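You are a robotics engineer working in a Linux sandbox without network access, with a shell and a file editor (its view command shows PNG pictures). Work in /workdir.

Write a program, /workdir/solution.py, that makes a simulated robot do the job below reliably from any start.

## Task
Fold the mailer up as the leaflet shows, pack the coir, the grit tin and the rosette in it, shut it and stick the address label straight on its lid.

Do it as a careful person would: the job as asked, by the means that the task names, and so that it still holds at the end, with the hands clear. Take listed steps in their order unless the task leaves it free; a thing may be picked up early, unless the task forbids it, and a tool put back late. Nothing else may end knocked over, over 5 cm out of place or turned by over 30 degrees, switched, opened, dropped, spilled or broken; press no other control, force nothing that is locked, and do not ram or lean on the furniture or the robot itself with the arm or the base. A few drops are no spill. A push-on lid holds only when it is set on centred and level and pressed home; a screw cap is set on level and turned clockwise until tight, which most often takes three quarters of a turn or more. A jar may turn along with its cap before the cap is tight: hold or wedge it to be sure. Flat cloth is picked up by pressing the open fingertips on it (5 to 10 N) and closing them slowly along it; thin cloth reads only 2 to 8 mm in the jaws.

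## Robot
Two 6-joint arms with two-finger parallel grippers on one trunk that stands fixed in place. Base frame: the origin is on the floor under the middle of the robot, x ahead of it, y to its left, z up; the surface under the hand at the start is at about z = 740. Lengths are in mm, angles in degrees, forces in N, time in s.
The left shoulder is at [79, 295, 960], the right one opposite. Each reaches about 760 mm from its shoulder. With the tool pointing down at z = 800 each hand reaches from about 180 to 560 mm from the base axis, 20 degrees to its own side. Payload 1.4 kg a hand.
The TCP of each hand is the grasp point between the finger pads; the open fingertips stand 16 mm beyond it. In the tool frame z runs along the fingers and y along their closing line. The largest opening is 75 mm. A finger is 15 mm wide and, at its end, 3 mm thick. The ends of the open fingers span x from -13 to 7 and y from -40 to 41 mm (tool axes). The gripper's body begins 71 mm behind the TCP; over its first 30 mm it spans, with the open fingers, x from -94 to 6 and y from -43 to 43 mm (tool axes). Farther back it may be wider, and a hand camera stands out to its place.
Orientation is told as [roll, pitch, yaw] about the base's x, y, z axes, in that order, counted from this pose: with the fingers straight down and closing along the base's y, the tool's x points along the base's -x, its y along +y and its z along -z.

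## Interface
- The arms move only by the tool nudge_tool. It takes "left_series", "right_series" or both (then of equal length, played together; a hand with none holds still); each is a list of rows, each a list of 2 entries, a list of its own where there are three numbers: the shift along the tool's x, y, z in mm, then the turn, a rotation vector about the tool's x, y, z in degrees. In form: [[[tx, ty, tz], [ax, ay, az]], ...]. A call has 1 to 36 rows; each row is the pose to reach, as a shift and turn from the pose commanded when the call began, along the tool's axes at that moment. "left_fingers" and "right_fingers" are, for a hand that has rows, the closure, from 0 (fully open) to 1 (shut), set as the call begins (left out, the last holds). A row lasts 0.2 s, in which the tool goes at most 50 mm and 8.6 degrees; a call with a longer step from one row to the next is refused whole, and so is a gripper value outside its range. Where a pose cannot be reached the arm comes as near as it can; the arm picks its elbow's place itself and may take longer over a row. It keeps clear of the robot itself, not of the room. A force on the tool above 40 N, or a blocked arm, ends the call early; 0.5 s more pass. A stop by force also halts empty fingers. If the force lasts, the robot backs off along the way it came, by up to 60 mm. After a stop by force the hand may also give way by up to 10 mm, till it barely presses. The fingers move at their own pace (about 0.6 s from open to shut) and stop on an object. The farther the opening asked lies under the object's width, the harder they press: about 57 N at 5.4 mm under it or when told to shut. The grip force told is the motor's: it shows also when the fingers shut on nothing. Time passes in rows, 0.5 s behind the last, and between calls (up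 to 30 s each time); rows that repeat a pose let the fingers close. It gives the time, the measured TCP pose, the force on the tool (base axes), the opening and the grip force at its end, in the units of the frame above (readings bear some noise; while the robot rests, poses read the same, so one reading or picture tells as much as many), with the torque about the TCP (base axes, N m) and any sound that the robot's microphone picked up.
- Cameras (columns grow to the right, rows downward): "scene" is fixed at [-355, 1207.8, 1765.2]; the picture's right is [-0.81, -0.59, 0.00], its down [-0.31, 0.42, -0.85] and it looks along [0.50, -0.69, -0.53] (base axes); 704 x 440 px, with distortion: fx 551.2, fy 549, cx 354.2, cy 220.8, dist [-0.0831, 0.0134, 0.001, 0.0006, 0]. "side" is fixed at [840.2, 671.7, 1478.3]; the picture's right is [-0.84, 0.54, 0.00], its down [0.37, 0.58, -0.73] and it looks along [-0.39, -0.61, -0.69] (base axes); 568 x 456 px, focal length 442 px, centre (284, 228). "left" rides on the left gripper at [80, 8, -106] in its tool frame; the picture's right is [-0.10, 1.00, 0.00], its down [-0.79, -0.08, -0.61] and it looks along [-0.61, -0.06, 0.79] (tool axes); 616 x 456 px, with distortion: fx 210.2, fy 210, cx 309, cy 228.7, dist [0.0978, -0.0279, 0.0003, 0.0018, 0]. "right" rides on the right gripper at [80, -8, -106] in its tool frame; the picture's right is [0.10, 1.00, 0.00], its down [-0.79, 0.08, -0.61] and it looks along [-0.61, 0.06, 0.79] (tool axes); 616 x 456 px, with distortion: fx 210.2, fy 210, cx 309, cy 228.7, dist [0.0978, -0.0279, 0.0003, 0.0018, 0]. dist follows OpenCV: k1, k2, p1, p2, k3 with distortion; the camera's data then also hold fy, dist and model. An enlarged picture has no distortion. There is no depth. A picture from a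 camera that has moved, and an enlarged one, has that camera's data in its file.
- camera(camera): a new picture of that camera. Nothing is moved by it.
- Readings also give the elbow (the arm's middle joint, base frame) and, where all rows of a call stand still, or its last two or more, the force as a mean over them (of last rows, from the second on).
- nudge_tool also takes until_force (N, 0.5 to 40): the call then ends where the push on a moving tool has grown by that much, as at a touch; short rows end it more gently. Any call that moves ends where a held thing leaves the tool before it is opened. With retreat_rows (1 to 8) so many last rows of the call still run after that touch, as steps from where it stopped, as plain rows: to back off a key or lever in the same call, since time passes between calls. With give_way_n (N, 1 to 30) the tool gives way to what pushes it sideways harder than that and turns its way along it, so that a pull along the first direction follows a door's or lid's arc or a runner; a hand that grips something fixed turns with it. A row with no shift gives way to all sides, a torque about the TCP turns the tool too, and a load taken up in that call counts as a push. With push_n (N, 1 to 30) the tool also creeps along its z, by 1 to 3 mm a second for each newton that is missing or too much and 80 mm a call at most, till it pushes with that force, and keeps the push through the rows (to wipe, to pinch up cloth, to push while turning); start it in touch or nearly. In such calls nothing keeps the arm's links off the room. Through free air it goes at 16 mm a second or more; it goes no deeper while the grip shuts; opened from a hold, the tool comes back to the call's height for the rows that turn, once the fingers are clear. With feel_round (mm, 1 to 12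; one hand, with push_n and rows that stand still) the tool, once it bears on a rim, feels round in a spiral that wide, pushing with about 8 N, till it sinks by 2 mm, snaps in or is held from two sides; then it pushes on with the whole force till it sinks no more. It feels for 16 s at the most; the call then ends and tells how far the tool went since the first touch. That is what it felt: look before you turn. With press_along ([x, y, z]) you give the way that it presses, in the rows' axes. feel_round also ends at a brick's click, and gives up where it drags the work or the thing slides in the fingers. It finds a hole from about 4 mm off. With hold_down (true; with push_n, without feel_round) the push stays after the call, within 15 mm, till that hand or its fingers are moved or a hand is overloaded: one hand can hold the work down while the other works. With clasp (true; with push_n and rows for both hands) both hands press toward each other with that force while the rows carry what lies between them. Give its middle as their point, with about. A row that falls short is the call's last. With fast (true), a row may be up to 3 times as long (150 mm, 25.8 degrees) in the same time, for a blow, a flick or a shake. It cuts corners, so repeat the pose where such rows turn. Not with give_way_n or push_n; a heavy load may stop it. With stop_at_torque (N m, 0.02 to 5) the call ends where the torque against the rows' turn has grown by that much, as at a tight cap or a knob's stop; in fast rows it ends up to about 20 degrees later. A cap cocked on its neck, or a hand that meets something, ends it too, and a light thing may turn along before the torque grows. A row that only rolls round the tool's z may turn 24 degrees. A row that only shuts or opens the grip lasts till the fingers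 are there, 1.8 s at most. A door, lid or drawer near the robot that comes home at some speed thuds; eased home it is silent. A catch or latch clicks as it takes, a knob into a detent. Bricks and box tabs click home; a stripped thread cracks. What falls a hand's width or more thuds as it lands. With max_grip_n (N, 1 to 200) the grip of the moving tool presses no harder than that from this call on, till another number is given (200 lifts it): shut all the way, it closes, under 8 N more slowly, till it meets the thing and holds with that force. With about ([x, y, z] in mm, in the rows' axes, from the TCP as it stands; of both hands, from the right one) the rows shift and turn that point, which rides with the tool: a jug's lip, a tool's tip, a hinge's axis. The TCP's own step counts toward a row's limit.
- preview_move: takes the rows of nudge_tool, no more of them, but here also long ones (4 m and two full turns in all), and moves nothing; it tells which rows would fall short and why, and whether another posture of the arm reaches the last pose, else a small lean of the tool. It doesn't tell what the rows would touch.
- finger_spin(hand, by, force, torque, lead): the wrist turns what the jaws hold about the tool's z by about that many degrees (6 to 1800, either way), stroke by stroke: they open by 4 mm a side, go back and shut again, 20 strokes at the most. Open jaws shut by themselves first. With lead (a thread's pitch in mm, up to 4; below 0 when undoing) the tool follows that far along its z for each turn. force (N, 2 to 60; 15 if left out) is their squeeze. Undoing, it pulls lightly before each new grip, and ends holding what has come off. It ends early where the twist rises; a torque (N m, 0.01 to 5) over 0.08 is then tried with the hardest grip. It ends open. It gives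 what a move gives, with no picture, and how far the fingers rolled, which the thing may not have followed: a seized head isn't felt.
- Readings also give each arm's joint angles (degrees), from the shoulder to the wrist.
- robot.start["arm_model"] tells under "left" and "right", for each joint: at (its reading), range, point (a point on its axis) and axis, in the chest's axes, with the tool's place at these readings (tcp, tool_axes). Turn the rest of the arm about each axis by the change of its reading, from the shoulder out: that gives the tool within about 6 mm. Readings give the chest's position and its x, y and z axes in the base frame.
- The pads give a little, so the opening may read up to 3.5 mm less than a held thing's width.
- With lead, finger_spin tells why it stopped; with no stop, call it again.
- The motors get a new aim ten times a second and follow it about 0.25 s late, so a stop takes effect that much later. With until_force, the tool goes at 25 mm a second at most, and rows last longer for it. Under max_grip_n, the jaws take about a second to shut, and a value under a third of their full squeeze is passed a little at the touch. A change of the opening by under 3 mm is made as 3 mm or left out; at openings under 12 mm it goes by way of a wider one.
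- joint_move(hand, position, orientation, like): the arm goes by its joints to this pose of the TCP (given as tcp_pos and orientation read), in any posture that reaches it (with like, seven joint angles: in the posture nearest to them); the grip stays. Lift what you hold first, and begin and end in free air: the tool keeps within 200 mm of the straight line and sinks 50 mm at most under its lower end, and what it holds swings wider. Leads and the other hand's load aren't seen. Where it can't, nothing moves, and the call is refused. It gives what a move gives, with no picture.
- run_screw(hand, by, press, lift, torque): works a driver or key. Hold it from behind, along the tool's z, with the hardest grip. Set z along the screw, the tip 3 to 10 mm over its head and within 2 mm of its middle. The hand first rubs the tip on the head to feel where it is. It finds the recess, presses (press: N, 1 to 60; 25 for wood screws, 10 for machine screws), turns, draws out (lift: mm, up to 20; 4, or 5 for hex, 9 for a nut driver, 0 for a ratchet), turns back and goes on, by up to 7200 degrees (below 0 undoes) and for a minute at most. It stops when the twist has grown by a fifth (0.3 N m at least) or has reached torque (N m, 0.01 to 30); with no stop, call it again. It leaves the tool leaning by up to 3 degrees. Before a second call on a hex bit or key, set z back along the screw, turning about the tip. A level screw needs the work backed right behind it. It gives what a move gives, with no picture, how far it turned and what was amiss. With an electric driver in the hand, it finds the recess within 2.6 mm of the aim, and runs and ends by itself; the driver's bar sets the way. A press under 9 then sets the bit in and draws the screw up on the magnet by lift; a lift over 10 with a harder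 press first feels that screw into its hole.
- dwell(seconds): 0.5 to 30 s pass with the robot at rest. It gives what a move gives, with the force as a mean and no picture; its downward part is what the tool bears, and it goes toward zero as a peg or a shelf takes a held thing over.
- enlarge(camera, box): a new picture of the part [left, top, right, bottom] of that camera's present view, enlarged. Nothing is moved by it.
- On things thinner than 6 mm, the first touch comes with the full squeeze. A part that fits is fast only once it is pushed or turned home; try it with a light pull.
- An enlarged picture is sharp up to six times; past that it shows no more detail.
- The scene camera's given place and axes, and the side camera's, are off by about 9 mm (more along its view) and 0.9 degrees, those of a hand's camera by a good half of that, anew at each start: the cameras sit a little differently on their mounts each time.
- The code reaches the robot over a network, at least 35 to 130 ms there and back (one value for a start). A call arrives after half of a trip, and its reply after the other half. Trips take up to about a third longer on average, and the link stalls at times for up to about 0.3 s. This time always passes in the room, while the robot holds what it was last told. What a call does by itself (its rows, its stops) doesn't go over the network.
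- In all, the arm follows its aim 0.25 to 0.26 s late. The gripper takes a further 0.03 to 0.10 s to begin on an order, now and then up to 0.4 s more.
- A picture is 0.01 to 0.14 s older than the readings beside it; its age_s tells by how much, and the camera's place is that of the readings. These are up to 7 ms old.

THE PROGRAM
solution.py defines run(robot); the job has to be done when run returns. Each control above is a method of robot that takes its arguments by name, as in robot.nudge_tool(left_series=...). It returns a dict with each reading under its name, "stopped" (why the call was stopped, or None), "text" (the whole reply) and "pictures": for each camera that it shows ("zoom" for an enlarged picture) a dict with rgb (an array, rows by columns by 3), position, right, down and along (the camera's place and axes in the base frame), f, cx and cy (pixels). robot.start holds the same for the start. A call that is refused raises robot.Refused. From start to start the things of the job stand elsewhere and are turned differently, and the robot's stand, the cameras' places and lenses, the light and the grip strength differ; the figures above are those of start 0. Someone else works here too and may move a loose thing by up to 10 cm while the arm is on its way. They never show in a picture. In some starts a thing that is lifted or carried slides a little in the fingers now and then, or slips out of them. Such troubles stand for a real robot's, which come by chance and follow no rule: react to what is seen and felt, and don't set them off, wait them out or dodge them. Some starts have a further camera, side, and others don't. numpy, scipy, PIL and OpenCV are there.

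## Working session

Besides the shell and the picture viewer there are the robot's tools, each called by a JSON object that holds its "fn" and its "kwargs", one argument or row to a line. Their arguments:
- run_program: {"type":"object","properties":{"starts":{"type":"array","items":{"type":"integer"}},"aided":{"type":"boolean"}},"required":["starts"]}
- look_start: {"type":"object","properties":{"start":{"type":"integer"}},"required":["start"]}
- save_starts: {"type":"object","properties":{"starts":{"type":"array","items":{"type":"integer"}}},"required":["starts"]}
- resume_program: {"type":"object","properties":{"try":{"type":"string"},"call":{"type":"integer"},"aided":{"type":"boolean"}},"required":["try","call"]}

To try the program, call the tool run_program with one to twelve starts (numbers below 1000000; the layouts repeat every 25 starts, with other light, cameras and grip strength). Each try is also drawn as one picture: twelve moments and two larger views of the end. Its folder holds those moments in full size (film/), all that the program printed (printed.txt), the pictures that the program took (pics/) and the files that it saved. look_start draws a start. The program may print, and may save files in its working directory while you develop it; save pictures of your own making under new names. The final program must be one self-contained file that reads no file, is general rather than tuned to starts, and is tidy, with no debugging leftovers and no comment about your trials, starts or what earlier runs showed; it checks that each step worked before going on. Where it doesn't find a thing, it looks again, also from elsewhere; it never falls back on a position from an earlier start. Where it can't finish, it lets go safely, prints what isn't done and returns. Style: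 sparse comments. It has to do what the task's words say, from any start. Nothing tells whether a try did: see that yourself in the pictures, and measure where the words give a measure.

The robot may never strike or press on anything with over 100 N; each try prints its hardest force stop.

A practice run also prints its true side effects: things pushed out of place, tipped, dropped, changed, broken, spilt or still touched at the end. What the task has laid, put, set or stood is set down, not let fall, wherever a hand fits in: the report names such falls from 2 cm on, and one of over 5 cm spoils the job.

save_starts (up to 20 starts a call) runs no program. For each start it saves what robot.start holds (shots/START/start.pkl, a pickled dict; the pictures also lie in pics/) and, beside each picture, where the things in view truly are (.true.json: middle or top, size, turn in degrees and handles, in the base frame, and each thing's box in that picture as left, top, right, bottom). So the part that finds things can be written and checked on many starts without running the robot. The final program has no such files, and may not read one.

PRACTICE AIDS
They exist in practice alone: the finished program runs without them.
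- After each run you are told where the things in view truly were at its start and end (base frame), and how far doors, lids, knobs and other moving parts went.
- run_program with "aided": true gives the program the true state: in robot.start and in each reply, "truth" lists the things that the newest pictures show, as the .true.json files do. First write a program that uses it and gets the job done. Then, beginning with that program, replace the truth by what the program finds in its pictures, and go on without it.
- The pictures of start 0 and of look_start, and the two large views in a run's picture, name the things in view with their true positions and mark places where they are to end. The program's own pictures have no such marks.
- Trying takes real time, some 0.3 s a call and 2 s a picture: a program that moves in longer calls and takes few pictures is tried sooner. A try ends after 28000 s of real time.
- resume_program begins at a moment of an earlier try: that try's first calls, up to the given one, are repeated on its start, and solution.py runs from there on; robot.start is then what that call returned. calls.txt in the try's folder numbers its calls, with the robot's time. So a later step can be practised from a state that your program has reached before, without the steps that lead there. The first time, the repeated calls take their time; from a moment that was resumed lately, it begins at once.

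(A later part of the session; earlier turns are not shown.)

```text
truly, at the start (base frame, mm): mailer middle [341.0, -81.0, 741.0], turned -101.0 degrees; coir middle [320.0, 235.0, 760.0], turned -179.0 degrees; mailer inside top [345.0, -82.0, 743.0], turned -101.0 degrees; grit tin middle [318.0, 320.0, 760.0], turned -179.0 degrees; rosette middle [318.0, 403.0, 766.0], turned -179.0 degrees; address label middle [375.0, -444.0, 815.0], turned -119.0 degrees; mailer left inner wall middle [381.0, 128.0, 741.0], turned to 0.0 degrees (shut 90.0, open 0.0); mailer left wall top middle [374.0, 91.0, 741.0], turned to 0.0 degrees (shut 90.0, open 0.0); goods board middle [318.0, 320.0, 744.0], turned -179.0 degrees; mailer front wall middle [245.0, -63.0, 741.0], turned to 0.0 degrees (shut 90.0, open 0.0); mailer left outer wall middle [367.0, 54.0, 741.0], turned to 0.0 degrees (shut 90.0, open 0.0); mailer left front ear middle [270.0, 63.0, 741.0], turned to -0.0 degrees (shut 90.0, open 0.0); mailer right front ear middle [222.0, -190.0, 741.0], turned to -0.0 degrees (shut 90.0, open 0.0); mailer right outer wall middle [316.0, -217.0, 741.0], turned to 0.0 degrees (shut 90.0, open 0.0); mailer left back ear middle [461.0, 27.0, 741.0], turned to 0.0 degrees (shut 90.0, open 0.0); mailer right wall top middle [309.0, -254.0, 741.0], turned to 0.0 degrees (shut 90.0, open 0.0)
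truly, at the end (base frame, mm): mailer middle [435.0, 2.0, 741.0], turned -57.0 degrees; coir middle [461.0, -48.0, 754.0], turned 120.0 degrees; mailer inside top [439.0, 4.0, 743.0], turned -57.0 degrees; grit tin middle [429.0, 13.0, 754.0], turned -163.0 degrees; rosette middle [397.0, 54.0, 760.0], turned -178.0 degrees; address label middle [429.0, -2.0, 810.0], turned -56.0 degrees; mailer left wall top middle [381.0, 86.0, 811.0], turned to 80.9 degrees (shut 90.0, open 0.0); mailer left outer wall middle [379.0, 88.0, 776.0], turned to 89.7 degrees (shut 90.0, open 0.0); mailer left lid wing middle [386.0, 79.0, 782.0], turned to 89.2 degrees (shut 90.0, open 0.0); mailer left inner wall middle [383.0, 82.0, 778.0], turned to 98.4 degrees (shut 90.0, open 0.0); mailer left back ear middle [410.0, 104.0, 774.0], turned to 89.6 degrees (shut 90.0, open 0.0); mailer right wall top middle [490.0, -83.0, 811.0], turned to 85.9 degrees (shut 90.0, open 0.0); mailer left front ear middle [351.0, 66.0, 775.0], turned to 89.6 degrees (shut 90.0, open 0.0); mailer right front ear middle [460.0, -102.0, 775.0], turned to 89.6 degrees (shut 90.0, open 0.0); goods board middle [316.0, 326.0, 744.0], turned -179.0 degrees; mailer right outer wall middle [492.0, -85.0, 776.0], turned to 89.6 degrees (shut 90.0, open 0.0)
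truly, parts that move: mailer left inner wall turns from 90 (shut) to 0 (open) degrees: 0 at the start, -0.3 to 109.6 on the way, 98.4 at the end; mailer left wall top turns from 90 (shut) to 0 (open) degrees: 0 at the start, -1.2 to 94.7 on the way, 80.9 at the end; mailer front wall turns from 90 (shut) to 0 (open) degrees: 0 at the start, 0 to 90.8 on the way, 89.3 at the end; mailer left outer wall turns from 90 (shut) to 0 (open) degrees: 0 at the start, -2.4 to 90.4 on the way, 89.7 at the end; mailer left front ear turns from 90 (shut) to 0 (open) degrees: -0 at the start, -0.5 to 161.6 on the way, 89.6 at the end; mailer right front ear turns from 90 (shut) to 0 (open) degrees: -0 at the start, -0 to 172 on the way, 89.6 at the end; mailer right outer wall turns from 90 (shut) to 0 (open) degrees: 0 at the start, 0 to 90.4 on the way, 89.6 at the end; mailer left back ear turns from 90 (shut) to 0 (open) degrees: 0 at the start, -77.5 to 172 on the way, 89.6 at the end

start 56: the program ran to its end; ended at 997 s after 591 calls; force stops 0; side effects: none; picture: runs/179_start56/film.png
truly, at the start (base frame, mm): mailer middle [356.0, -95.0, 741.0], turned -105.0 degrees; coir middle [531.0, 401.0, 760.0], turned -29.0 degrees; mailer inside top [360.0, -96.0, 743.0], turned -105.0 degrees; grit tin middle [490.0, 326.0, 760.0], turned -29.0 degrees; rosette middle [449.0, 254.0, 766.0], turned -29.0 degrees; address label middle [437.0, -374.0, 815.0], turned -112.0 degrees; mailer left inner wall middle [410.0, 111.0, 741.0], turned to 0.0 degrees (shut 90.0, open 0.0); mailer front wall middle [261.0, -70.0, 741.0], turned to 0.0 degrees (shut 90.0, open 0.0); mailer left wall top middle [400.0, 75.0, 741.0], turned to 0.0 degrees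 (shut 90.0, open 0.0); goods board middle [490.0, 326.0, 744.0], turned -29.0 degrees; mailer left outer wall middle [391.0, 39.0, 741.0], turned to 0.0 degrees (shut 90.0, open 0.0); mailer left front ear middle [295.0, 54.0, 741.0], turned to -0.0 degrees (shut 90.0, open 0.0); mailer right front ear middle [230.0, -195.0, 741.0], turned to -0.0 degrees (shut 90.0, open 0.0); mailer right outer wall middle [322.0, -229.0, 741.0], turned to 0.0 degrees (shut 90.0, open 0.0); mailer left back ear middle [483.0, 5.0, 741.0], turned to 0.0 degrees (shut 90.0, open 0.0); mailer back wall middle [452.0, -120.0, 741.0], turned to -0.0 degrees (shut 90.0, open 0.0)
truly, at the end (base frame, mm): mailer middle [414.0, -5.0, 741.0], turned -71.0 degrees; coir middle [429.0, -53.0, 754.0], turned -73.0 degrees; mailer inside top [418.0, -4.0, 743.0], turned -71.0 degrees; grit tin middle [413.0, 8.0, 754.0], turned -67.0 degrees; rosette middle [394.0, 54.0, 760.0], turned -101.0 degrees; address label middle [411.0, -8.0, 810.0], turned -68.0 degrees; mailer left wall top middle [382.0, 90.0, 811.0], turned to 76.7 degrees (shut 90.0, open 0.0); mailer right wall top middle [446.0, -100.0, 811.0], turned to 81.3 degrees (shut 90.0, open 0.0); mailer left front ear middle [349.0, 78.0, 775.0], turned to 89.6 degrees (shut 90.0, open 0.0); mailer left outer wall middle [381.0, 93.0, 776.0], turned to 89.7 degrees (shut 90.0, open 0.0); mailer right front ear middle [413.0, -111.0, 775.0], turned to 89.6 degrees (shut 90.0, open 0.0); mailer left lid wing middle [386.0, 83.0, 782.0], turned to 89.2 degrees (shut 90.0, open 0.0); mailer left inner wall middle [384.0, 86.0, 778.0], turned to 102.6 degrees (shut 90.0, open 0.0); mailer right outer wall middle [447.0, -103.0, 776.0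], turned to 89.7 degrees (shut 90.0, open 0.0); mailer right lid wing middle [444.0, -93.0, 782.0], turned to 89.2 degrees (shut 90.0, open 0.0); mailer right inner wall middle [445.0, -97.0, 778.0], turned to 98.0 degrees (shut 90.0, open 0.0)
truly, parts that move: mailer left inner wall turns from 90 (shut) to 0 (open) degrees: 0 at the start, -0.8 to 110.2 on the way, 102.6 at the end; mailer front wall turns from 90 (shut) to 0 (open) degrees: 0 at the start, 0 to 91.1 on the way, 89.4 at the end; mailer left wall top turns from 90 (shut) to 0 (open) degrees: 0 at the start, -0.6 to 79.9 on the way, 76.7 at the end; mailer left outer wall turns from 90 (shut) to 0 (open) degrees: 0 at the start, -0.2 to 90.4 on the way, 89.7 at the end; mailer left front ear turns from 90 (shut) to 0 (open) degrees: -0 at the start, -0 to 166.8 on the way, 89.6 at the end; mailer right front ear turns from 90 (shut) to 0 (open) degrees: -0 at the start, -0 to 172 on the way, 89.6 at the end; mailer right outer wall turns from 90 (shut) to 0 (open) degrees: 0 at the start, -0.1 to 90.4 on the way, 89.7 at the end; mailer left back ear turns from 90 (shut) to 0 (open) degrees: 0 at the start, -78.8 to 170 on the way, 89.6 at the end

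start 57: the program ran to its end; ended at 971 s after 544 calls; force stops 0; side effects: none; picture: runs/179_start57/film.png
truly, at the start (base frame, mm): mailer middle [361.0, 91.0, 741.0], turned -71.0 degrees; coir middle [435.0, 462.0, 760.0], turned -81.0 degrees; mailer inside top [365.0, 92.0, 743.0], turned -71.0 degrees; grit tin middle [351.0, 448.0, 760.0], turned -81.0 degrees; rosette middle [268.0, 436.0, 766.0], turned -81.0 degrees; address label middle [455.0, -295.0, 815.0], turned -108.0 degrees; label feeder middle [490.0, -307.0, 777.0], turned -108.0 degrees; mailer left inner wall middle [293.0, 292.0, 741.0], turned to 0.0 degrees (shut 90.0, open 0.0); mailer left wall top middle [305.0, 257.0, 741.0], turned to 0.0 degrees (shut 90.0, open 0.0); mailer left outer wall middle [317.0, 221.0, 741.0], turned to 0.0 degrees (shut 90.0, open 0.0); mailer left back ear middle [412.0, 244.0, 741.0], turned to 0.0 degrees (shut 90.0, open 0.0); goods board middle [351.0, 448.0, 744.0], turned -81.0 degrees; mailer left front ear middle [228.0, 181.0, 741.0], turned to -0.0 degrees (shut 90.0, open 0.0); mailer left lid wing middle [509.0, 265.0, 741.0], turned to 0.0 degrees (shut 90.0, open 0.0); mailer right inner wall middle [429.0, -111.0, 741.0], turned to 0.0 degrees (shut 90.0, open 0.0); mailer back wall middle [455.0, 122.0, 741.0], turned to -0.0 degrees (shut 90.0, open 0.0)
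truly, at the end (base frame, mm): mailer middle [476.0, 6.0, 741.0], turned -94.0 degrees; coir middle [466.0, -49.0, 754.0], turned 87.0 degrees; mailer inside top [480.0, 6.0, 743.0], turned -94.0 degrees; grit tin middle [466.0, 10.0, 754.0], turned -129.0 degrees; rosette middle [473.0, 73.0, 760.0], turned -99.0 degrees; address label middle [455.0, -295.0, 815.0], turned -108.0 degrees; mailer right lid wing middle [465.0, -86.0, 819.0], turned to 88.5 degrees (shut 90.0, open 0.0); mailer right wall top middle [469.0, -94.0, 811.0], turned to 80.0 degrees (shut 90.0, open 0.0); mailer right front ear middle [435.0, -92.0, 774.0], turned to 89.6 degrees (shut 90.0, open 0.0); label feeder middle [490.0, -307.0, 777.0], turned -108.0 degrees; mailer right outer wall middle [469.0, -97.0, 776.0], turned to 89.7 degrees (shut 90.0, open 0.0); mailer right inner wall middle [470.0, -90.0, 778.0], turned to 99.3 degrees (shut 90.0, open 0.0); mailer left lid wing middle [477.0, 99.0, 819.0], turned to 88.5 degrees (shut 90.0, open 0.0); mailer left wall top middle [482.0, 106.0, 811.0], turned to 88.7 degrees (shut 90.0, open 0.0); mailer right back ear middle [504.0, -96.0, 774.0], turned to 89.6 degrees (shut 90.0, open 0.0); mailer tuck flap middle [400.0, 11.0, 869.0], turned to 37.0 degrees (shut 90.0, open 0.0)
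truly, parts that move: mailer left inner wall turns from 90 (shut) to 0 (open) degrees: 0 at the start, -0.6 to 108 on the way, 90.7 at the end; mailer left wall top turns from 90 (shut) to 0 (open) degrees: 0 at the start, -0.2 to 98.3 on the way, 88.7 at the end; mailer left outer wall turns from 90 (shut) to 0 (open) degrees: 0 at the start, -0.1 to 90.4 on the way, 89.6 at the end; mailer left back ear turns from 90 (shut) to 0 (open) degrees: 0 at the start, -78.4 to 172 on the way, 89.6 at the end; mailer left front ear turns from 90 (shut) to 0 (open) degrees: -0 at the start, -0 to 172 on the way, 89.6 at the end; mailer left lid wing turns from 90 (shut) to 0 (open) degrees: 0 at the start, -15 to 161.4 on the way, 88.5 at the end; mailer right inner wall turns from 90 (shut) to 0 (open) degrees: 0 at the start, -0.5 to 104.9 on the way, 99.3 at the end; mailer back wall turns from 90 (shut) to 0 (open) degrees: -0 at the start, -0.1 to 162.6 on the way, 91.1 at the end

start 59: the program ran to its end; ended at 1456 s after 848 calls; force stops 2, the hardest at 47 N; side effects: none; picture: runs/179_start59/film.png
truly, at the start (base frame, mm): mailer middle [307.0, 79.0, 741.0], turned -104.0 degrees; coir middle [228.0, 423.0, 760.0], turned 115.0 degrees; mailer inside top [311.0, 78.0, 743.0], turned -104.0 degrees; grit tin middle [305.0, 459.0, 760.0], turned 115.0 degrees; rosette middle [381.0, 494.0, 766.0], turned 115.0 degrees; address label middle [387.0, -243.0, 815.0], turned -76.0 degrees; label feeder middle [423.0, -234.0, 777.0], turned -76.0 degrees; mailer left front ear middle [244.0, 228.0, 741.0], turned to -0.0 degrees (shut 90.0, open 0.0); mailer left inner wall middle [359.0, 286.0, 741.0], turned to 0.0 degrees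 (shut 90.0, open 0.0); mailer left wall top middle [350.0, 249.0, 741.0], turned to 0.0 degrees (shut 90.0, open 0.0); mailer left outer wall middle [341.0, 213.0, 741.0], turned to 0.0 degrees (shut 90.0, open 0.0); goods board middle [305.0, 459.0, 744.0], turned 115.0 degrees; mailer right inner wall middle [255.0, -128.0, 741.0], turned to 0.0 degrees (shut 90.0, open 0.0); mailer front wall middle [212.0, 103.0, 741.0], turned to 0.0 degrees (shut 90.0, open 0.0); mailer left back ear middle [433.0, 180.0, 741.0], turned to 0.0 degrees (shut 90.0, open 0.0); mailer right wall top middle [264.0, -91.0, 741.0], turned to 0.0 degrees (shut 90.0, open 0.0)
truly, at the end (base frame, mm): mailer middle [417.0, 6.0, 741.0], turned -81.0 degrees; coir middle [420.0, -40.0, 754.0], turned -81.0 degrees; grit tin middle [412.0, 24.0, 754.0], turned 92.0 degrees; rosette middle [399.0, 68.0, 760.0], turned 64.0 degrees; address label middle [417.0, 6.0, 810.0], turned -82.0 degrees; label feeder middle [424.0, -243.0, 777.0], turned -78.0 degrees; mailer right wall top middle [433.0, -93.0, 811.0], turned to 80.7 degrees (shut 90.0, open 0.0); mailer left wall top middle [402.0, 105.0, 811.0], turned to 88.0 degrees (shut 90.0, open 0.0); mailer right front ear middle [398.0, -98.0, 775.0], turned to 89.6 degrees (shut 90.0, open 0.0); mailer right outer wall middle [433.0, -96.0, 776.0], turned to 89.7 degrees (shut 90.0, open 0.0); mailer left front ear middle [367.0, 100.0, 775.0], turned to 89.6 degrees (shut 90.0, open 0.0); mailer right lid wing middle [432.0, -85.0, 782.0], turned to 89.2 degrees (shut 90.0, open 0.0); mailer right inner wall middle [432.0, -89.0, 778.0], turned to 98.6 degrees (shut 90.0, open 0.0); mailer left outer wall middle [401.0, 109.0, 776.0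], turned to 89.6 degrees (shut 90.0, open 0.0); mailer left lid wing middle [404.0, 98.0, 782.0], turned to 89.2 degrees (shut 90.0, open 0.0); mailer left inner wall middle [403.0, 102.0, 777.0], turned to 91.4 degrees (shut 90.0, open 0.0)
truly, parts that move: mailer left front ear turns from 90 (shut) to 0 (open) degrees: -0 at the start, -0 to 172 on the way, 89.6 at the end; mailer left inner wall turns from 90 (shut) to 0 (open) degrees: 0 at the start, -1.2 to 108.8 on the way, 91.4 at the end; mailer left wall top turns from 90 (shut) to 0 (open) degrees: 0 at the start, -1.2 to 99.1 on the way, 88 at the end; mailer left outer wall turns from 90 (shut) to 0 (open) degrees: 0 at the start, -0.2 to 90.4 on the way, 89.6 at the end; mailer right inner wall turns from 90 (shut) to 0 (open) degrees: 0 at the start, -0.3 to 109.3 on the way, 98.6 at the end; mailer front wall turns from 90 (shut) to 0 (open) degrees: 0 at the start, 0 to 90.4 on the way, 89.3 at the end; mailer left back ear turns from 90 (shut) to 0 (open) degrees: 0 at the start, -78.8 to 172 on the way, 89.6 at the end; mailer right wall top turns from 90 (shut) to 0 (open) degrees: 0 at the start, -1.1 to 94.7 on the way, 80.7 at the end

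start 62: the program ran to its end; ended at 1030 s after 615 calls; force stops 0; side effects: none; picture: runs/179_start62/film.png
truly, at the start (base frame, mm): mailer middle [385.0, 26.0, 741.0], turned -52.0 degrees; coir middle [550.0, 373.0, 760.0], turned -93.0 degrees; mailer inside top [388.0, 28.0, 743.0], turned -52.0 degrees; grit tin middle [465.0, 378.0, 760.0], turned -93.0 degrees; rosette middle [382.0, 385.0, 766.0], turned -93.0 degrees; address label middle [439.0, -302.0, 815.0], turned -67.0 degrees; mailer left back ear middle [381.0, 187.0, 741.0], turned to 0.0 degrees (shut 90.0, open 0.0); mailer left lid wing middle [465.0, 240.0, 741.0], turned to 0.0 degrees (shut 90.0, open 0.0); goods board middle [465.0, 378.0, 744.0], turned -93.0 degrees; mailer left inner wall middle [252.0, 193.0, 741.0], turned to 0.0 degrees (shut 90.0, open 0.0); mailer left wall top middle [275.0, 164.0, 741.0], turned to 0.0 degrees (shut 90.0, open 0.0); mailer left outer wall middle [299.0, 134.0, 741.0], turned to 0.0 degrees (shut 90.0, open 0.0); label feeder middle [473.0, -288.0, 777.0], turned -67.0 degrees; mailer back wall middle [462.0, 87.0, 741.0], turned to -0.0 degrees (shut 90.0, open 0.0); mailer lid middle [538.0, 147.0, 741.0], turned to -0.0 degrees (shut 90.0, open 0.0); mailer left front ear middle [228.0, 66.0, 741.0], turned to -0.0 degrees (shut 90.0, open 0.0)
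truly, at the end (base frame, mm): mailer middle [410.0, 3.0, 741.0], turned -75.0 degrees; coir middle [420.0, -45.0, 754.0], turned 108.0 degrees; mailer inside top [414.0, 4.0, 743.0], turned -75.0 degrees; grit tin middle [404.0, 11.0, 754.0], turned -135.0 degrees; rosette middle [392.0, 65.0, 760.0], turned -108.0 degrees; address label middle [405.0, -332.0, 815.0], turned -34.0 degrees; label feeder middle [426.0, -301.0, 777.0], turned -34.0 degrees; mailer left wall top middle [384.0, 100.0, 811.0], turned to 84.7 degrees (shut 90.0, open 0.0); mailer left outer wall middle [383.0, 103.0, 776.0], turned to 89.6 degrees (shut 90.0, open 0.0); mailer left front ear middle [349.0, 91.0, 775.0], turned to 89.6 degrees (shut 90.0, open 0.0); goods board middle [466.0, 378.0, 744.0], turned -93.0 degrees; mailer left lid wing middle [386.0, 93.0, 783.0], turned to 89.1 degrees (shut 90.0, open 0.0); mailer left inner wall middle [385.0, 96.0, 777.0], turned to 94.6 degrees (shut 90.0, open 0.0); mailer left back ear middle [417.0, 109.0, 774.0], turned to 89.6 degrees (shut 90.0, open 0.0); mailer right wall top middle [436.0, -93.0, 811.0], turned to 75.4 degrees (shut 90.0, open 0.0); mailer right front ear middle [402.0, -103.0, 775.0], turned to 89.6 degrees (shut 90.0, open 0.0)
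truly, parts that move: mailer left back ear turns from 90 (shut) to 0 (open) degrees: 0 at the start, -78.8 to 172 on the way, 89.6 at the end; mailer left lid wing turns from 90 (shut) to 0 (open) degrees: 0 at the start, -10.8 to 161.4 on the way, 89.1 at the end; mailer left inner wall turns from 90 (shut) to 0 (open) degrees: 0 at the start, -0.1 to 101.7 on the way, 94.6 at the end; mailer left wall top turns from 90 (shut) to 0 (open) degrees: 0 at the start, 0 to 99.3 on the way, 84.7 at the end; mailer left outer wall turns from 90 (shut) to 0 (open) degrees: 0 at the start, -0.2 to 90.4 on the way, 89.6 at the end; mailer back wall turns from 90 (shut) to 0 (open) degrees: -0 at the start, -0.2 to 162.6 on the way, 91.1 at the end; mailer lid turns from 90 (shut) to 0 (open) degrees: -0 at the start, -53 to 91.1 on the way, 90.4 at the end; mailer left front ear turns from 90 (shut) to 0 (open) degrees: -0 at the start, -0 to 172 on the way, 89.6 at the end

start 66: the program ran to its end; ended at 1007 s after 599 calls; force stops 1, the hardest at 40 N; side effects: none; picture: runs/179_start66/film.png
truly, at the start (base frame, mm): mailer middle [346.0, 28.0, 741.0], turned -115.0 degrees; coir middle [275.0, 333.0, 760.0], turned 115.0 degrees; mailer inside top [350.0, 27.0, 743.0], turned -115.0 degrees; grit tin middle [351.0, 370.0, 760.0], turned 115.0 degrees; rosette middle [427.0, 404.0, 766.0], turned 115.0 degrees; address label middle [423.0, -392.0, 815.0], turned -69.0 degrees; label feeder middle [458.0, -379.0, 777.0], turned -69.0 degrees; goods board middle [351.0, 370.0, 744.0], turned 115.0 degrees; mailer left front ear middle [311.0, 186.0, 741.0], turned to -0.0 degrees (shut 90.0, open 0.0); mailer left inner wall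 middle [435.0, 222.0, 741.0], turned to 0.0 degrees (shut 90.0, open 0.0); mailer left wall top middle [419.0, 188.0, 741.0], turned to 0.0 degrees (shut 90.0, open 0.0); mailer right inner wall middle [258.0, -165.0, 741.0], turned to 0.0 degrees (shut 90.0, open 0.0); mailer left outer wall middle [404.0, 154.0, 741.0], turned to 0.0 degrees (shut 90.0, open 0.0); mailer right wall top middle [273.0, -131.0, 741.0], turned to 0.0 degrees (shut 90.0, open 0.0); mailer right back ear middle [381.0, -129.0, 741.0], turned to 0.0 degrees (shut 90.0, open 0.0); mailer front wall middle [257.0, 69.0, 741.0], turned to 0.0 degrees (shut 90.0, open 0.0)
truly, at the end (base frame, mm): mailer middle [420.0, -2.0, 741.0], turned -72.0 degrees; coir middle [431.0, -51.0, 754.0], turned 107.0 degrees; grit tin middle [420.0, 7.0, 754.0], turned 104.0 degrees; rosette middle [395.0, 61.0, 760.0], turned 104.0 degrees; address label middle [421.0, -4.0, 810.0], turned -73.0 degrees; mailer left wall top middle [389.0, 94.0, 811.0], turned to 83.6 degrees (shut 90.0, open 0.0); mailer right wall top middle [450.0, -97.0, 811.0], turned to 79.8 degrees (shut 90.0, open 0.0); mailer left front ear middle [355.0, 83.0, 775.0], turned to 89.6 degrees (shut 90.0, open 0.0); mailer right front ear middle [417.0, -108.0, 775.0], turned to 89.6 degrees (shut 90.0, open 0.0); mailer left outer wall middle [388.0, 97.0, 776.0], turned to 89.6 degrees (shut 90.0, open 0.0); mailer left lid wing middle [392.0, 87.0, 782.0], turned to 89.2 degrees (shut 90.0, open 0.0); mailer left inner wall middle [390.0, 90.0, 777.0], turned to 95.8 degrees (shut 90.0, open 0.0); mailer right outer wall middle [451.0, -100.0, 776.0], turned to 89.7 degrees (shut 90.0, open 0.0); mailer right lid wing middle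 [448.0, -89.0, 782.0], turned to 89.2 degrees (shut 90.0, open 0.0); mailer right inner wall middle [449.0, -93.0, 778.0], turned to 99.5 degrees (shut 90.0, open 0.0); mailer left back ear middle [422.0, 104.0, 774.0], turned to 89.6 degrees (shut 90.0, open 0.0)
truly, parts that move: mailer left front ear turns from 90 (shut) to 0 (open) degrees: -0 at the start, -0 to 172 on the way, 89.6 at the end; mailer left inner wall turns from 90 (shut) to 0 (open) degrees: 0 at the start, 0 to 108.1 on the way, 95.8 at the end; mailer left wall top turns from 90 (shut) to 0 (open) degrees: 0 at the start, 0 to 99.6 on the way, 83.6 at the end; mailer right inner wall turns from 90 (shut) to 0 (open) degrees: 0 at the start, -1.9 to 109.7 on the way, 99.5 at the end; mailer left outer wall turns from 90 (shut) to 0 (open) degrees: 0 at the start, -0.2 to 90.4 on the way, 89.6 at the end; mailer right wall top turns from 90 (shut) to 0 (open) degrees: 0 at the start, 0 to 98 on the way, 79.8 at the end; mailer right back ear turns from 90 (shut) to 0 (open) degrees: 0 at the start, -78.4 to 172 on the way, 89.6 at the end; mailer front wall turns from 90 (shut) to 0 (open) degrees: 0 at the start, 0 to 92.7 on the way, 89.3 at the end

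start 70: the program ran to its end; ended at 958 s after 551 calls; force stops 1, the hardest at 45 N; side effects: none; picture: runs/179_start70/film.png
truly, at the start (base frame, mm): mailer middle [431.0, -41.0, 741.0], turned -102.0 degrees; coir middle [515.0, 445.0, 760.0], turned -12.0 degrees; mailer inside top [435.0, -42.0, 743.0], turned -102.0 degrees; grit tin middle [498.0, 362.0, 760.0], turned -12.0 degrees; rosette middle [479.0, 281.0, 766.0], turned -12.0 degrees; address label middle [507.0, -331.0, 815.0], turned -118.0 degrees; mailer left front ear middle [362.0, 105.0, 741.0], turned to -0.0 degrees (shut 90.0, open 0.0); mailer left inner wall middle [475.0, 167.0, 741.0], turned to 0.0 degrees (shut 90.0, open 0.0); mailer left wall top middle [467.0, 131.0, 741.0], turned to 0.0 degrees (shut 90.0, open 0.0); mailer right inner wall middle [388.0, -250.0, 741.0], turned to 0.0 degrees (shut 90.0, open 0.0); mailer left outer wall middle [459.0, 94.0, 741.0], turned to 0.0 degrees (shut 90.0, open 0.0); mailer right wall top middle [395.0, -213.0, 741.0], turned to 0.0 degrees (shut 90.0, open 0.0); label feeder middle [539.0, -348.0, 777.0], turned -118.0 degrees; goods board middle [498.0, 362.0, 744.0], turned -12.0 degrees; mailer front wall middle [335.0, -21.0, 741.0], turned to 0.0 degrees (shut 90.0, open 0.0); mailer right outer wall middle [403.0, -176.0, 741.0], turned to 0.0 degrees (shut 90.0, open 0.0)
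truly, at the end (base frame, mm): mailer middle [425.0, 9.0, 741.0], turned -58.0 degrees; coir middle [449.0, -36.0, 754.0], turned -59.0 degrees; mailer inside top [428.0, 12.0, 743.0], turned -58.0 degrees; grit tin middle [420.0, 16.0, 754.0], turned -41.0 degrees; rosette middle [389.0, 65.0, 760.0], turned -37.0 degrees; address label middle [420.0, 11.0, 810.0], turned -57.0 degrees; mailer left wall top middle [372.0, 95.0, 811.0], turned to 79.3 degrees (shut 90.0, open 0.0); mailer left outer wall middle [370.0, 97.0, 776.0], turned to 89.7 degrees (shut 90.0, open 0.0); mailer left lid wing middle [377.0, 88.0, 782.0], turned to 89.2 degrees (shut 90.0, open 0.0); mailer left inner wall middle [374.0, 91.0, 778.0], turned to 100.0 degrees (shut 90.0, open 0.0); mailer right wall top middle [478.0, -76.0, 811.0], turned to 85.1 degrees (shut 90.0, open 0.0); mailer right front ear middle [447.0, -94.0, 775.0], turned to 89.6 degrees (shut 90.0, open 0.0); mailer left back ear middle [401.0, 113.0, 774.0], turned to 89.6 degrees (shut 90.0, open 0.0); mailer left front ear middle [342.0, 76.0, 775.0], turned to 89.6 degrees (shut 90.0, open 0.0); mailer right outer wall middle [479.0, -78.0, 776.0], turned to 89.6 degrees (shut 90.0, open 0.0); mailer right lid wing middle [474.0, -69.0, 782.0], turned to 89.2 degrees (shut 90.0, open 0.0)
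truly, parts that move: mailer left front ear turns from 90 (shut) to 0 (open) degrees: -0 at the start, -0.1 to 159 on the way, 89.6 at the end; mailer left inner wall turns from 90 (shut) to 0 (open) degrees: 0 at the start, 0 to 108.3 on the way, 100 at the end; mailer left wall top turns from 90 (shut) to 0 (open) degrees: 0 at the start, 0 to 89.3 on the way, 79.3 at the end; mailer right inner wall turns from 90 (shut) to 0 (open) degrees: 0 at the start, 0 to 109.4 on the way, 94.3 at the end; mailer left outer wall turns from 90 (shut) to 0 (open) degrees: 0 at the start, 0 to 90.5 on the way, 89.7 at the end; mailer right wall top turns from 90 (shut) to 0 (open) degrees: 0 at the start, 0 to 99.3 on the way, 85.1 at the end; mailer front wall turns from 90 (shut) to 0 (open) degrees: 0 at the start, 0 to 90.4 on the way, 89.3 at the end; mailer right outer wall turns from 90 (shut) to 0 (open) degrees: 0 at the start, -0.3 to 90.4 on the way, 89.6 at the end

start 72: the program ran to its end; ended at 954 s after 553 calls; force stops 1, the hardest at 40 N; side effects: none; picture: runs/179_start72/film.png
truly, at the start (base frame, mm): mailer middle [338.0, 28.0, 741.0], turned -108.0 degrees; coir middle [506.0, 367.0, 760.0], turned -89.0 degrees; mailer inside top [342.0, 27.0, 743.0], turned -108.0 degrees; grit tin middle [421.0, 365.0, 760.0], turned -89.0 degrees; rosette middle [337.0, 365.0, 766.0], turned -89.0 degrees; address label middle [390.0, -333.0, 815.0], turned -112.0 degrees; mailer right outer wall middle [296.0, -103.0, 741.0], turned to 0.0 degrees (shut 90.0, open 0.0); mailer right front ear middle [206.0, -64.0, 741.0], turned to -0.0 degrees (shut 90.0, open 0.0); mailer right wall top middle [284.0, -139.0, 741.0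], turned to 0.0 degrees (shut 90.0, open 0.0); mailer front wall middle [245.0, 59.0, 741.0], turned to 0.0 degrees (shut 90.0, open 0.0); mailer right inner wall middle [272.0, -174.0, 741.0], turned to 0.0 degrees (shut 90.0, open 0.0); mailer left front ear middle [286.0, 181.0, 741.0], turned to -0.0 degrees (shut 90.0, open 0.0); mailer right back ear middle [391.0, -124.0, 741.0], turned to 0.0 degrees (shut 90.0, open 0.0); mailer left inner wall middle [405.0, 231.0, 741.0], turned to 0.0 degrees (shut 90.0, open 0.0); mailer left wall top middle [393.0, 195.0, 741.0], turned to 0.0 degrees (shut 90.0, open 0.0); mailer back wall middle [432.0, -2.0, 741.0], turned to -0.0 degrees (shut 90.0, open 0.0)
truly, at the end (base frame, mm): mailer middle [477.0, 13.0, 741.0], turned -93.0 degrees; coir middle [468.0, -43.0, 754.0], turned -92.0 degrees; mailer inside top [481.0, 13.0, 743.0], turned -93.0 degrees; grit tin middle [473.0, 23.0, 754.0], turned -153.0 degrees; rosette middle [478.0, 81.0, 760.0], turned -122.0 degrees; address label middle [390.0, -333.0, 815.0], turned -112.0 degrees; mailer left lid wing middle [477.0, 106.0, 819.0], turned to 88.5 degrees (shut 90.0, open 0.0); mailer left wall top middle [482.0, 113.0, 811.0], turned to 81.4 degrees (shut 90.0, open 0.0); mailer right lid wing middle [467.0, -79.0, 819.0], turned to 88.5 degrees (shut 90.0, open 0.0); mailer right wall top middle [471.0, -87.0, 811.0], turned to 84.3 degrees (shut 90.0, open 0.0); mailer left front ear middle [448.0, 115.0, 774.0], turned to 89.6 degrees (shut 90.0, open 0.0); mailer left outer wall middle [482.0, 116.0, 776.0], turned to 89.7 degrees (shut 90.0, open 0.0); mailer right front ear middle [437.0, -85.0, 774.0], turned to 89.6 degrees (shut 90.0, open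 0.0); mailer left inner wall middle [482.0, 109.0, 778.0], turned to 97.9 degrees (shut 90.0, open 0.0); mailer right outer wall middle [471.0, -90.0, 776.0], turned to 89.6 degrees (shut 90.0, open 0.0); label feeder middle [424.0, -347.0, 777.0], turned -112.0 degrees
truly, parts that move: mailer right outer wall turns from 90 (shut) to 0 (open) degrees: 0 at the start, -0.1 to 90.4 on the way, 89.6 at the end; mailer right front ear turns from 90 (shut) to 0 (open) degrees: -0 at the start, -0 to 172 on the way, 89.6 at the end; mailer right wall top turns from 90 (shut) to 0 (open) degrees: 0 at the start, 0 to 89.9 on the way, 84.3 at the end; mailer front wall turns from 90 (shut) to 0 (open) degrees: 0 at the start, 0 to 91.1 on the way, 91.1 at the end; mailer right inner wall turns from 90 (shut) to 0 (open) degrees: 0 at the start, 0 to 111.6 on the way, 95.1 at the end; mailer left front ear turns from 90 (shut) to 0 (open) degrees: -0 at the start, -0 to 172 on the way, 89.6 at the end; mailer right back ear turns from 90 (shut) to 0 (open) degrees: 0 at the start, -78.3 to 172 on the way, 89.6 at the end; mailer left inner wall turns from 90 (shut) to 0 (open) degrees: 0 at the start, -0.9 to 110.2 on the way, 97.9 at the end

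start 74: the program ran to its end; ended at 829 s after 490 calls; force stops 0; side effects: none; picture: runs/179_start74/film.png
truly, at the start (base frame, mm): mailer middle [422.0, -97.0, 741.0], turned -59.0 degrees; coir middle [708.0, 210.0, 760.0], turned -103.0 degrees; mailer inside top [425.0, -95.0, 743.0], turned -59.0 degrees; grit tin middle [625.0, 229.0, 760.0], turned -103.0 degrees; rosette middle [544.0, 249.0, 766.0], turned -103.0 degrees; address label middle [450.0, -422.0, 815.0], turned -84.0 degrees; mailer front wall middle [338.0, -148.0, 741.0], turned to 0.0 degrees (shut 90.0, open 0.0); mailer right front ear middle [405.0, -258.0, 741.0], turned to -0.0 degrees (shut 90.0, open 0.0); mailer right outer wall middle [493.0, -215.0, 741.0], turned to 0.0 degrees (shut 90.0, open 0.0); mailer left front ear middle [272.0, -38.0, 741.0], turned to -0.0 degrees (shut 90.0, open 0.0); mailer right wall top middle [513.0, -248.0, 741.0], turned to 0.0 degrees (shut 90.0, open 0.0); mailer left outer wall middle [350.0, 21.0, 741.0], turned to 0.0 degrees (shut 90.0, open 0.0); mailer back wall middle [506.0, -46.0, 741.0], turned to -0.0 degrees (shut 90.0, open 0.0); mailer right inner wall middle [532.0, -280.0, 741.0], turned to 0.0 degrees (shut 90.0, open 0.0); mailer right back ear middle [571.0, -157.0, 741.0], turned to 0.0 degrees (shut 90.0, open 0.0); mailer left wall top middle [331.0, 53.0, 741.0], turned to 0.0 degrees (shut 90.0, open 0.0)
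truly, at the end (base frame, mm): mailer middle [419.0, 21.0, 741.0], turned -94.0 degrees; coir middle [414.0, -16.0, 754.0], turned 176.0 degrees; mailer inside top [423.0, 21.0, 743.0], turned -94.0 degrees; grit tin middle [419.0, 34.0, 754.0], turned -166.0 degrees; rosette middle [429.0, 82.0, 760.0], turned -160.0 degrees; address label middle [450.0, -422.0, 815.0], turned -84.0 degrees; mailer left lid wing middle [479.0, 127.0, 876.0], turned to 47.6 degrees (shut 90.0, open 0.0); mailer right wall top middle [412.0, -79.0, 811.0], turned to 86.2 degrees (shut 90.0, open 0.0); mailer right front ear middle [377.0, -76.0, 774.0], turned to 89.6 degrees (shut 90.0, open 0.0); mailer right inner wall middle [412.0, -75.0, 777.0], turned to 93.2 degrees (shut 90.0, open 0.0); mailer right outer wall middle [411.0, -82.0, 776.0], turned to 89.6 degrees (shut 90.0, open 0.0); mailer right lid wing middle [481.0, -101.0, 873.0], turned to 2.2 degrees (shut 90.0, open 0.0); mailer front wall middle [355.0, 26.0, 776.0], turned to 90.7 degrees (shut 90.0, open 0.0); mailer left wall top middle [426.0, 121.0, 811.0], turned to 80.1 degrees (shut 90.0, open 0.0); mailer lid middle [490.0, 16.0, 872.0], turned to -7.9 degrees (shut 90.0, open 0.0); mailer left back ear middle [461.0, 119.0, 774.0], turned to 89.6 degrees (shut 90.0, open 0.0)
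truly, parts that move: mailer front wall turns from 90 (shut) to 0 (open) degrees: 0 at the start, 0 to 91 on the way, 90.7 at the end; mailer right front ear turns from 90 (shut) to 0 (open) degrees: -0 at the start, -0 to 172 on the way, 89.6 at the end; mailer right outer wall turns from 90 (shut) to 0 (open) degrees: 0 at the start, -0.1 to 90.4 on the way, 89.6 at the end; mailer left front ear turns from 90 (shut) to 0 (open) degrees: -0 at the start, -0 to 172 on the way, 89.6 at the end; mailer right wall top turns from 90 (shut) to 0 (open) degrees: 0 at the start, 0 to 99.2 on the way, 86.2 at the end; mailer left outer wall turns from 90 (shut) to 0 (open) degrees: 0 at the start, -0.1 to 90.4 on the way, 89.7 at the end; mailer back wall turns from 90 (shut) to 0 (open) degrees: -0 at the start, -0.2 to 162.8 on the way, 90.5 at the end; mailer right inner wall turns from 90 (shut) to 0 (open) degrees: 0 at the start, -0.1 to 104.6 on the way, 93.2 at the end
```

```bash
cd /workdir; ./bs 179 | grep -v "^  ALL\|^--" | cut -c1-200; for s in 57 72; do echo "#### $s"; W=150 ./sg 179_start$s shut_box | head -42; done
```

```text
## 179_start50 == end /541 t=942 stops:0 short:3
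## 179_start52 == press /624 t=1068 stops:2 short:3
FAILED peel a hand did not get through: stopped in row 14 (right hand): the arm was blocked; the commanded pose is now the measured one
FAILED press the label is not seen straight on the lid
FAILED press the label is not seen straight on the lid
## 179_start54 == end /514 t=889 stops:0 short:12
## 179_start55 == end /575 t=1034 stops:0 short:1
## 179_start56 == end /591 t=997 stops:0 short:6
## 179_start57 == shut_box /505 t=898 stops:0 short:20
FAILED fold_flaps a hand did not get through: out of reach
FAILED shut_box the lid does not stay shut
## 179_start59 == end /848 t=1456 stops:2 short:10
## 179_start62 == peel /589 t=999 stops:0 short:3
FAILED peel the label does not stay put
FAILED peel a hand did not get through: stopped in row 3 (right hand): the arm was blocked; the commanded pose is now the measured one
## 179_start66 == end /599 t=1007 stops:1 short:2
## 179_start70 == end /551 t=958 stops:1 short:0
## 179_start72 == shut_box /547 t=948 stops:1 short:4
FAILED shut_box the lid does not stay shut
FAILED shut_box the lid is stuck half shut
## 179_start74 == fold_flaps /469 t=800 stops:0 short:18
FAILED fold_flaps a hand did not get through: out of reach
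FAILED fold_flaps a hand did not get through: out of reach
#### 57
== shut_box /505 t=898
506 approach:72 trav L -59 215 169 F -5 -1 -2 w30.4
507 shut:446 LOOK L q0.55 err 3 3 r0.7 t0 lid=2/2? tuck=38/38? Rtop=87/80 Rinn=92/99
508 shut:448 trav L 61 16 289 F -8 7 -5 w74.9
509 shut:448 go L 74 16 259 F -1 0 3 w74.9
510 shut:448 sett L 79 12 258 F -9 8 -4 w74.9
511 shut:448 sett L 79 13 257 F 3 -3 3 w74.9
512 shut:449 go L 11 15 191 F -2 1 5 w74.9 lid=26 tuck=72
513 shut:450 insi L 11 16 188 F -8 5 0 w64 tuck=75 x=429 y=7
514 shut:450 insi L 5 17 181 F -10 6 0 w53.9 tuck=79 x=443 yaw=-2
515 shut:450 insi L -1 17 170 F -11 6 0 w43 tuck=89 x=447
516 shut:450 insi L -10 18 160 F -12 4 4 w37.8 lid=35
517 shut:450 insi L -31 18 143 F 0 0 1 w34.3 lid=50 tuck=69 Lwin=88 Rwin=88 x=454 yaw=-4 !! row 3 (left hand): the held thing left the tool
518 shut:450 insi L -32 18 144 F -6 3 0 w33.9 tuck=65
519 shut:451 LOOK L q0.19 err -50 1 r1.7 t0 lid=19/50 tuck=136/64 Rtop=87/80
520 shut:452 insi L -47 18 131 F 6 -4 3 w33.9 lid=59 tuck=58 x=460
521 shut:452 insi L -57 19 116 F 5 -5 1 w33.6 lid=66
522 shut:452 insi L -65 18 102 F 4 -4 -1 w33.6 lid=72 tuck=55
523 shut:452 insi L -69 17 92 F 0 0 3 w33.9 lid=76
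524 shut:452 insi L -72 18 81 F 0 1 4 w33.6 lid=80 x=465
525 shut:453 LOOK L q0.15 err -37 4 r-0.8 t0 lid=76/80 tuck=133/54
526 shut:455 trav R -34 42 147 F -6 4 0 w0
527 shut:455 trav R -24 39 151 F -9 6 -2 w0
528 shut:455 go R -53 46 83 F 7 -3 0 w0 lid=86 tuck=48
529 shut:455 insi L -111 13 117 F 4 -5 -2 w33.6
530 shut:456 go R -54 46 75 F -1 5 22 w0 tuck=25
531 shut:456 hold R -53 46 78 F -2 5 12 w0 tuck=27
532 shut:456 hold R -54 47 76 F 3 1 16 w0
533 shut:457 go L -116 76 145 F 2 -5 -2 w33.6 lid=88
534 shut:457 trav L -122 217 169 F -5 0 -2 w33.6
535 shut:457 unho R -47 43 140 F -1 1 -3 w0 lid=59 tuck=37
536 approach:72 trav R -88 210 171 F 5 -2 0 w0
537 shut:458 LOOK R q0.22 err -65 -8 r5.4 t0 lid=82/59? tuck=89/37 Rtop=87/80 Rinn=92/99
538 approach:72 trav R -49 213 172 F -4 -1 0 w0
539 shut:458 LOOK R q0.39 err -1 -1 r1.6 t0 lid=56/59? tuck=69/37? Rbe=97/90 Rtop=87/80 Rinn=92/99
FAILED shut_box the lid does not stay shut
  ALL front 91 | back 91 | lid 59 | tuck 37 | left front ear 90 | left back ear 90 | left wing 88 | left outer 90 | left top 89 | left inner 91 | righ
542 release:532 jaws L -121 215 170 F -2 0 -1 w61.6
543 release:534 go L -123 221 204 F 0 -1 -4 w61.6
544 release:534 go R -50 218 203 F 0 0 -3 w0
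GAVE UP
#### 72
== shut_box /503 t=868
504 approach:72 trav L -58 213 171 F -6 0 -2 w30.4
505 shut:446 LOOK L q0.61 err -1 0 r0.0 t0 lid=2/1? tuck=42/42? Linn=91/98
506 shut:448 trav L 60 11 287 F 2 -1 2 w75
507 shut:448 go L 73 11 259 F -1 0 3 w75
508 shut:448 sett L 75 11 257 F 0 0 3 w75
509 shut:448 sett L 77 9 258 F -10 7 -5 w75
510 shut:449 go L 7 13 190 F -2 1 4 w75 lid=28 tuck=70
511 shut:450 insi L 9 14 187 F -7 5 2 w64 lid=25 tuck=77 x=430 y=2 yaw=-1
512 shut:450 insi L 7 14 181 F -9 5 1 w54.1 tuck=84 x=441 y=-1
513 shut:450 insi L 0 14 171 F -3 -1 6 w43.2 lid=27 tuck=89 x=445
514 shut:450 insi L -18 14 156 F 1 -3 3 w37.8 lid=40 tuck=84 Lwin=88 Rwin=88 x=448 yaw=-3 !! row 3 (left hand): the held thing left the tool
515 shut:450 insi L -24 15 155 F 5 -4 3 w37.8 lid=43 tuck=73 x=462 y=2 yaw=-6
516 shut:450 insi L -37 14 142 F 0 0 -1 w33.8 lid=52 tuck=62 x=466
517 shut:451 LOOK L q0.21 err -53 -1 r-0.1 t0 lid=22/52 tuck=140/62 Linn=92/98
518 shut:452 insi L -51 16 131 F 6 -4 2 w33.8 lid=59 tuck=56 x=470 y=-1
519 shut:452 insi L -62 15 116 F 5 -5 0 w33.8 lid=66
520 shut:452 insi L -67 14 102 F 4 -4 0 w33.8 lid=72
521 shut:452 insi L -72 13 94 F -1 0 3 w33.8 lid=74 x=473
522 shut:452 insi L -77 13 81 F 0 0 4 w33.8 lid=79 x=476 y=-3
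523 shut:453 LOOK L q0.17 err -58 6 r3.4 t0 lid=63/79 tuck=135/56
524 shut:455 trav R -44 47 147 F -7 5 0 w0
525 shut:455 trav R -33 41 149 F -7 5 -2 w0
526 shut:455 go R -62 49 85 F 7 -4 1 w0 lid=85 tuck=49 Rinn=95
527 shut:455 insi L -116 11 117 F 3 -4 -3 w33.8
528 shut:456 go R -64 49 74 F 1 6 24 w0 lid=88 tuck=20
529 shut:456 hold R -63 48 77 F -2 5 12 w0 tuck=29
530 shut:456 hold R -63 49 76 F 3 0 16 w0
531 shut:457 go L -122 74 144 F 2 -4 -1 w33.8
532 shut:457 trav L -128 215 170 F -5 -1 -1 w33.8
533 shut:457 unho R -56 46 139 F -1 1 -3 w0 lid=59 tuck=37
534 approach:72 trav R -98 215 172 F 5 -1 0 w0
535 shut:458 LOOK R q0.26 err -31 1 r1.3 t0 lid=83/59? tuck=91/37?
536 approach:72 trav R -57 212 173 F -6 1 -2 w0
537 shut:458 LOOK R q0.42 err 0 -1 r0.2 t0 lid=57/59? tuck=49/37?
FAILED shut_box the lid does not stay shut
  ALL front 91 | back 91 | lid 59 | tuck 37 | left front ear 90 | left back ear 90 | left wing 88 | left outer 90 | left top 81 | left inner 98 | righ
540 release:532 jaws L -128 213 170 F -5 0 -1 w61.8
541 release:534 go L -129 218 203 F 1 -1 -3 w61.8
542 release:534 go R -57 216 205 F 1 -1 -3 w0
543 approach:72 trav R -58 218 175 F 0 0 2 w0
544 take_stock:539 LOOK R q0.46 err 0 -1 r0.5 t0 back=92/91? lid=59/59? tuck=41/37 Lwin=89/88 Rwin=104/88
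```

```bash
cd /workdir && for s in 50 52 54 55 56 59 62 66 70; do echo "#### $s"; W=125 ./sg 179_start$s shut_box turn_box | grep "shut:44[69]\|shut:45[01]" | cut -d' ' -f3- ; done; grep "shut:.* go\|shut:.*insi" runs/176_start3[35]/log.txt | cut -c1-130 | cut -d' ' -f2- | head -0
```

```text
#### 50
LOOK L q0.55 err 0 0 r-0.2 t0 lid=-5/-5? tuck=47/50? Ltop=88/82
go L 11 13 192 F -3 2 4 w75 lid=24 tuck=74
insi L 17 12 190 F -8 6 1 w64 lid=20 tuck=84 x=423 y=9
insi L 27 12 184 F -9 6 0 w54.1 lid=15 tuck=98
insi L 25 12 171 F -10 6 0 w43 tuck=114
insi L 18 12 159 F -11 5 2 w37.4 lid=21 tuck=122
insi L 9 12 145 F 6 -6 7 w33.9 lid=29 tuck=135
LOOK L q0.39 err 1 -2 r0.1 t0 lid=29/29 tuck=131/135
#### 52
LOOK L q0.57 err 0 1 r-0.2 t0 lid=-3/-3? tuck=48/51? Rtop=86/78 Rinn=93/101
go L 6 14 189 F -1 0 5 w75 lid=25 tuck=77
insi L 14 15 188 F -8 7 -1 w63.9 lid=19 tuck=87 x=423 y=-4
insi L 24 15 181 F -9 7 0 w53.9 lid=14 tuck=102
insi L 22 15 170 F -9 7 1 w43.1 tuck=117
insi L 14 15 157 F -10 7 1 w37.2 lid=21 tuck=125
insi L 6 16 145 F 5 -7 7 w32.5 lid=30 tuck=137
LOOK L q0.46 err 0 2 r-0.4 t0 lid=29/30 tuck=138/137 Rtop=85/78
#### 54
LOOK L q0.48 err 0 0 r-0.6 t0 lid=-6/-5? tuck=47/50? Ltop=87/81 Linn=92/98 Rtop=88/76
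go L 9 13 189 F -5 5 1 w74.7 lid=24 tuck=78
insi L 15 14 189 F -9 7 -1 w63.7 lid=20 tuck=83 x=423 y=8
insi L 23 14 182 F -9 7 0 w53.7 lid=15 tuck=98
insi L 22 14 170 F -10 6 0 w42.8 tuck=114
insi L 13 14 156 F -8 6 2 w37.1 lid=22 tuck=123
insi L 7 14 145 F 6 -6 8 w32.6 lid=30 tuck=135 Rwin=86
LOOK L q0.41 err 0 0 r0.2 t0 lid=28/30 tuck=132/135 Ltop=87/81 Linn=92/98 Rtop=88/76
#### 55
LOOK L q0.51 err 1 0 r-1.0 t0 lid=-4/-4? tuck=46/49? Linn=92/98
go L 10 14 189 F 0 0 5 w74.9 lid=24 tuck=77
insi L 18 15 188 F -6 4 0 w64 lid=18 tuck=86 x=424 y=5
insi L 27 15 182 F -11 6 -1 w54.1 lid=14 tuck=100
insi L 25 15 171 F -11 7 -1 w43.2 tuck=114
insi L 19 15 157 F -3 0 6 w37.3 lid=21 tuck=125
insi L 10 15 145 F 6 -6 8 w33.3 lid=29 tuck=134 Lwin=86
LOOK L q0.46 err 1 0 r-0.4 t0 lid=29/29 tuck=135/134 Linn=91/98
#### 56
LOOK L q0.50 err 2 1 r0.2 t0 lid=-5/-4? tuck=45/48? Ltop=87/77 Linn=91/102 Rtop=87/81 Rinn=92/98
go L 10 15 191 F -4 4 3 w75 lid=23 tuck=75
insi L 14 15 188 F -8 6 -1 w63.9 lid=20 tuck=83 x=431 y=12
insi L 23 16 182 F -10 7 -1 w54 lid=15 tuck=96
insi L 21 16 171 F -11 6 0 w42.9 tuck=109
insi L 14 16 157 F 4 -6 7 w36 lid=22 tuck=123 Linn=102
insi L 5 17 146 F 6 -5 7 w33.3 lid=31 tuck=129 Lwin=87
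LOOK L q0.43 err 3 6 r-0.8 t0 lid=30/31 tuck=129/129 Ltop=87/77 Linn=91/102
#### 59
LOOK L q0.53 err 1 1 r0.5 t0 lid=-5/-5? tuck=47/50? Linn=90/98 Rtop=87/81
go L 13 12 193 F 0 0 4 w74.9 lid=22 tuck=79
insi L 18 13 188 F -8 6 0 w63.8 lid=18 tuck=87 x=418 y=1
insi L 27 13 183 F -10 7 0 w54 lid=13 tuck=100
insi L 25 13 171 F -11 6 0 w42.9 tuck=113
insi L 18 13 160 F 0 -1 1 w37.2 lid=20 tuck=122 !! row 3 (left hand): the held thing left the tool
insi L 19 13 159 F -2 -2 7 w37.2
insi L 15 13 147 F 5 -4 8 w33.8 lid=25 tuck=137 Ltop=88 Linn=92
LOOK L q0.41 err 0 2 r0.1 t0 lid=26/25 tuck=136/137 Rtop=87/81
#### 62
LOOK L q0.58 err -1 1 r-0.4 t0 lid=-5/-5? tuck=53/52? Rtop=86/76 Rinn=92/103
go L 9 15 189 F -1 -1 4 w74.9 lid=26 tuck=75
insi L 24 15 187 F -6 7 -1 w63.8 lid=16 tuck=92
insi L 32 16 181 F -10 7 0 w54 lid=12 tuck=105
insi L 30 16 170 F -9 6 0 w42.9 tuck=120
insi L 26 14 156 F 1 -2 6 w37.4 tuck=132 x=413
insi L 20 13 143 F 6 -5 3 w32.5 back=91 lid=21 tuck=144
LOOK L q0.46 err 0 -4 r-0.2 t0 lid=22/21 tuck=144/144 Rtop=86/76
#### 66
LOOK L q0.52 err 0 -1 r-1.1 t0 lid=-3/-2? tuck=49/48? Rtop=88/80 Rinn=92/100
go L 8 12 189 F 0 0 4 w75 lid=26 tuck=76
insi L 12 12 187 F -8 6 -2 w64 lid=22 tuck=83 x=426 y=2
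insi L 20 12 181 F -10 7 0 w54.1 lid=17 tuck=97
insi L 19 12 170 F -11 7 0 w43.2 tuck=113
insi L 13 12 158 F -11 6 1 w37.3 lid=23 tuck=122
insi L 3 12 146 F 0 -1 1 w33.9 lid=32 tuck=130 Rwin=87 !! row 3 (left hand): the held thing left the tool
insi L 3 13 146 F 2 -3 5 w33.8
LOOK L q0.43 err 1 -3 r-0.3 t0 lid=32/32 tuck=130/130 Rtop=88/80
#### 70
LOOK L q0.56 err 1 1 r0.2 t0 lid=-5/-5? tuck=47/49? Ltop=87/79 Linn=92/100 Rinn=92/98
go L 11 15 192 F -1 2 4 w74.5 lid=22 tuck=80
insi L 15 17 189 F -7 6 0 w63.4 lid=19 tuck=85 x=420 y=11
insi L 25 17 183 F -9 6 0 w54.6 lid=14 tuck=101
insi L 24 17 172 F -10 6 0 w42.6 tuck=116
insi L 16 17 160 F -2 1 5 w36.8 lid=20 tuck=125
insi L 12 16 148 F 5 -5 8 w34.2 lid=24 tuck=137 Rtop=85
LOOK L q0.47 err -2 0 r-0.8 t0 lid=23/24 tuck=136/136 Ltop=87/79 Linn=92/100
```

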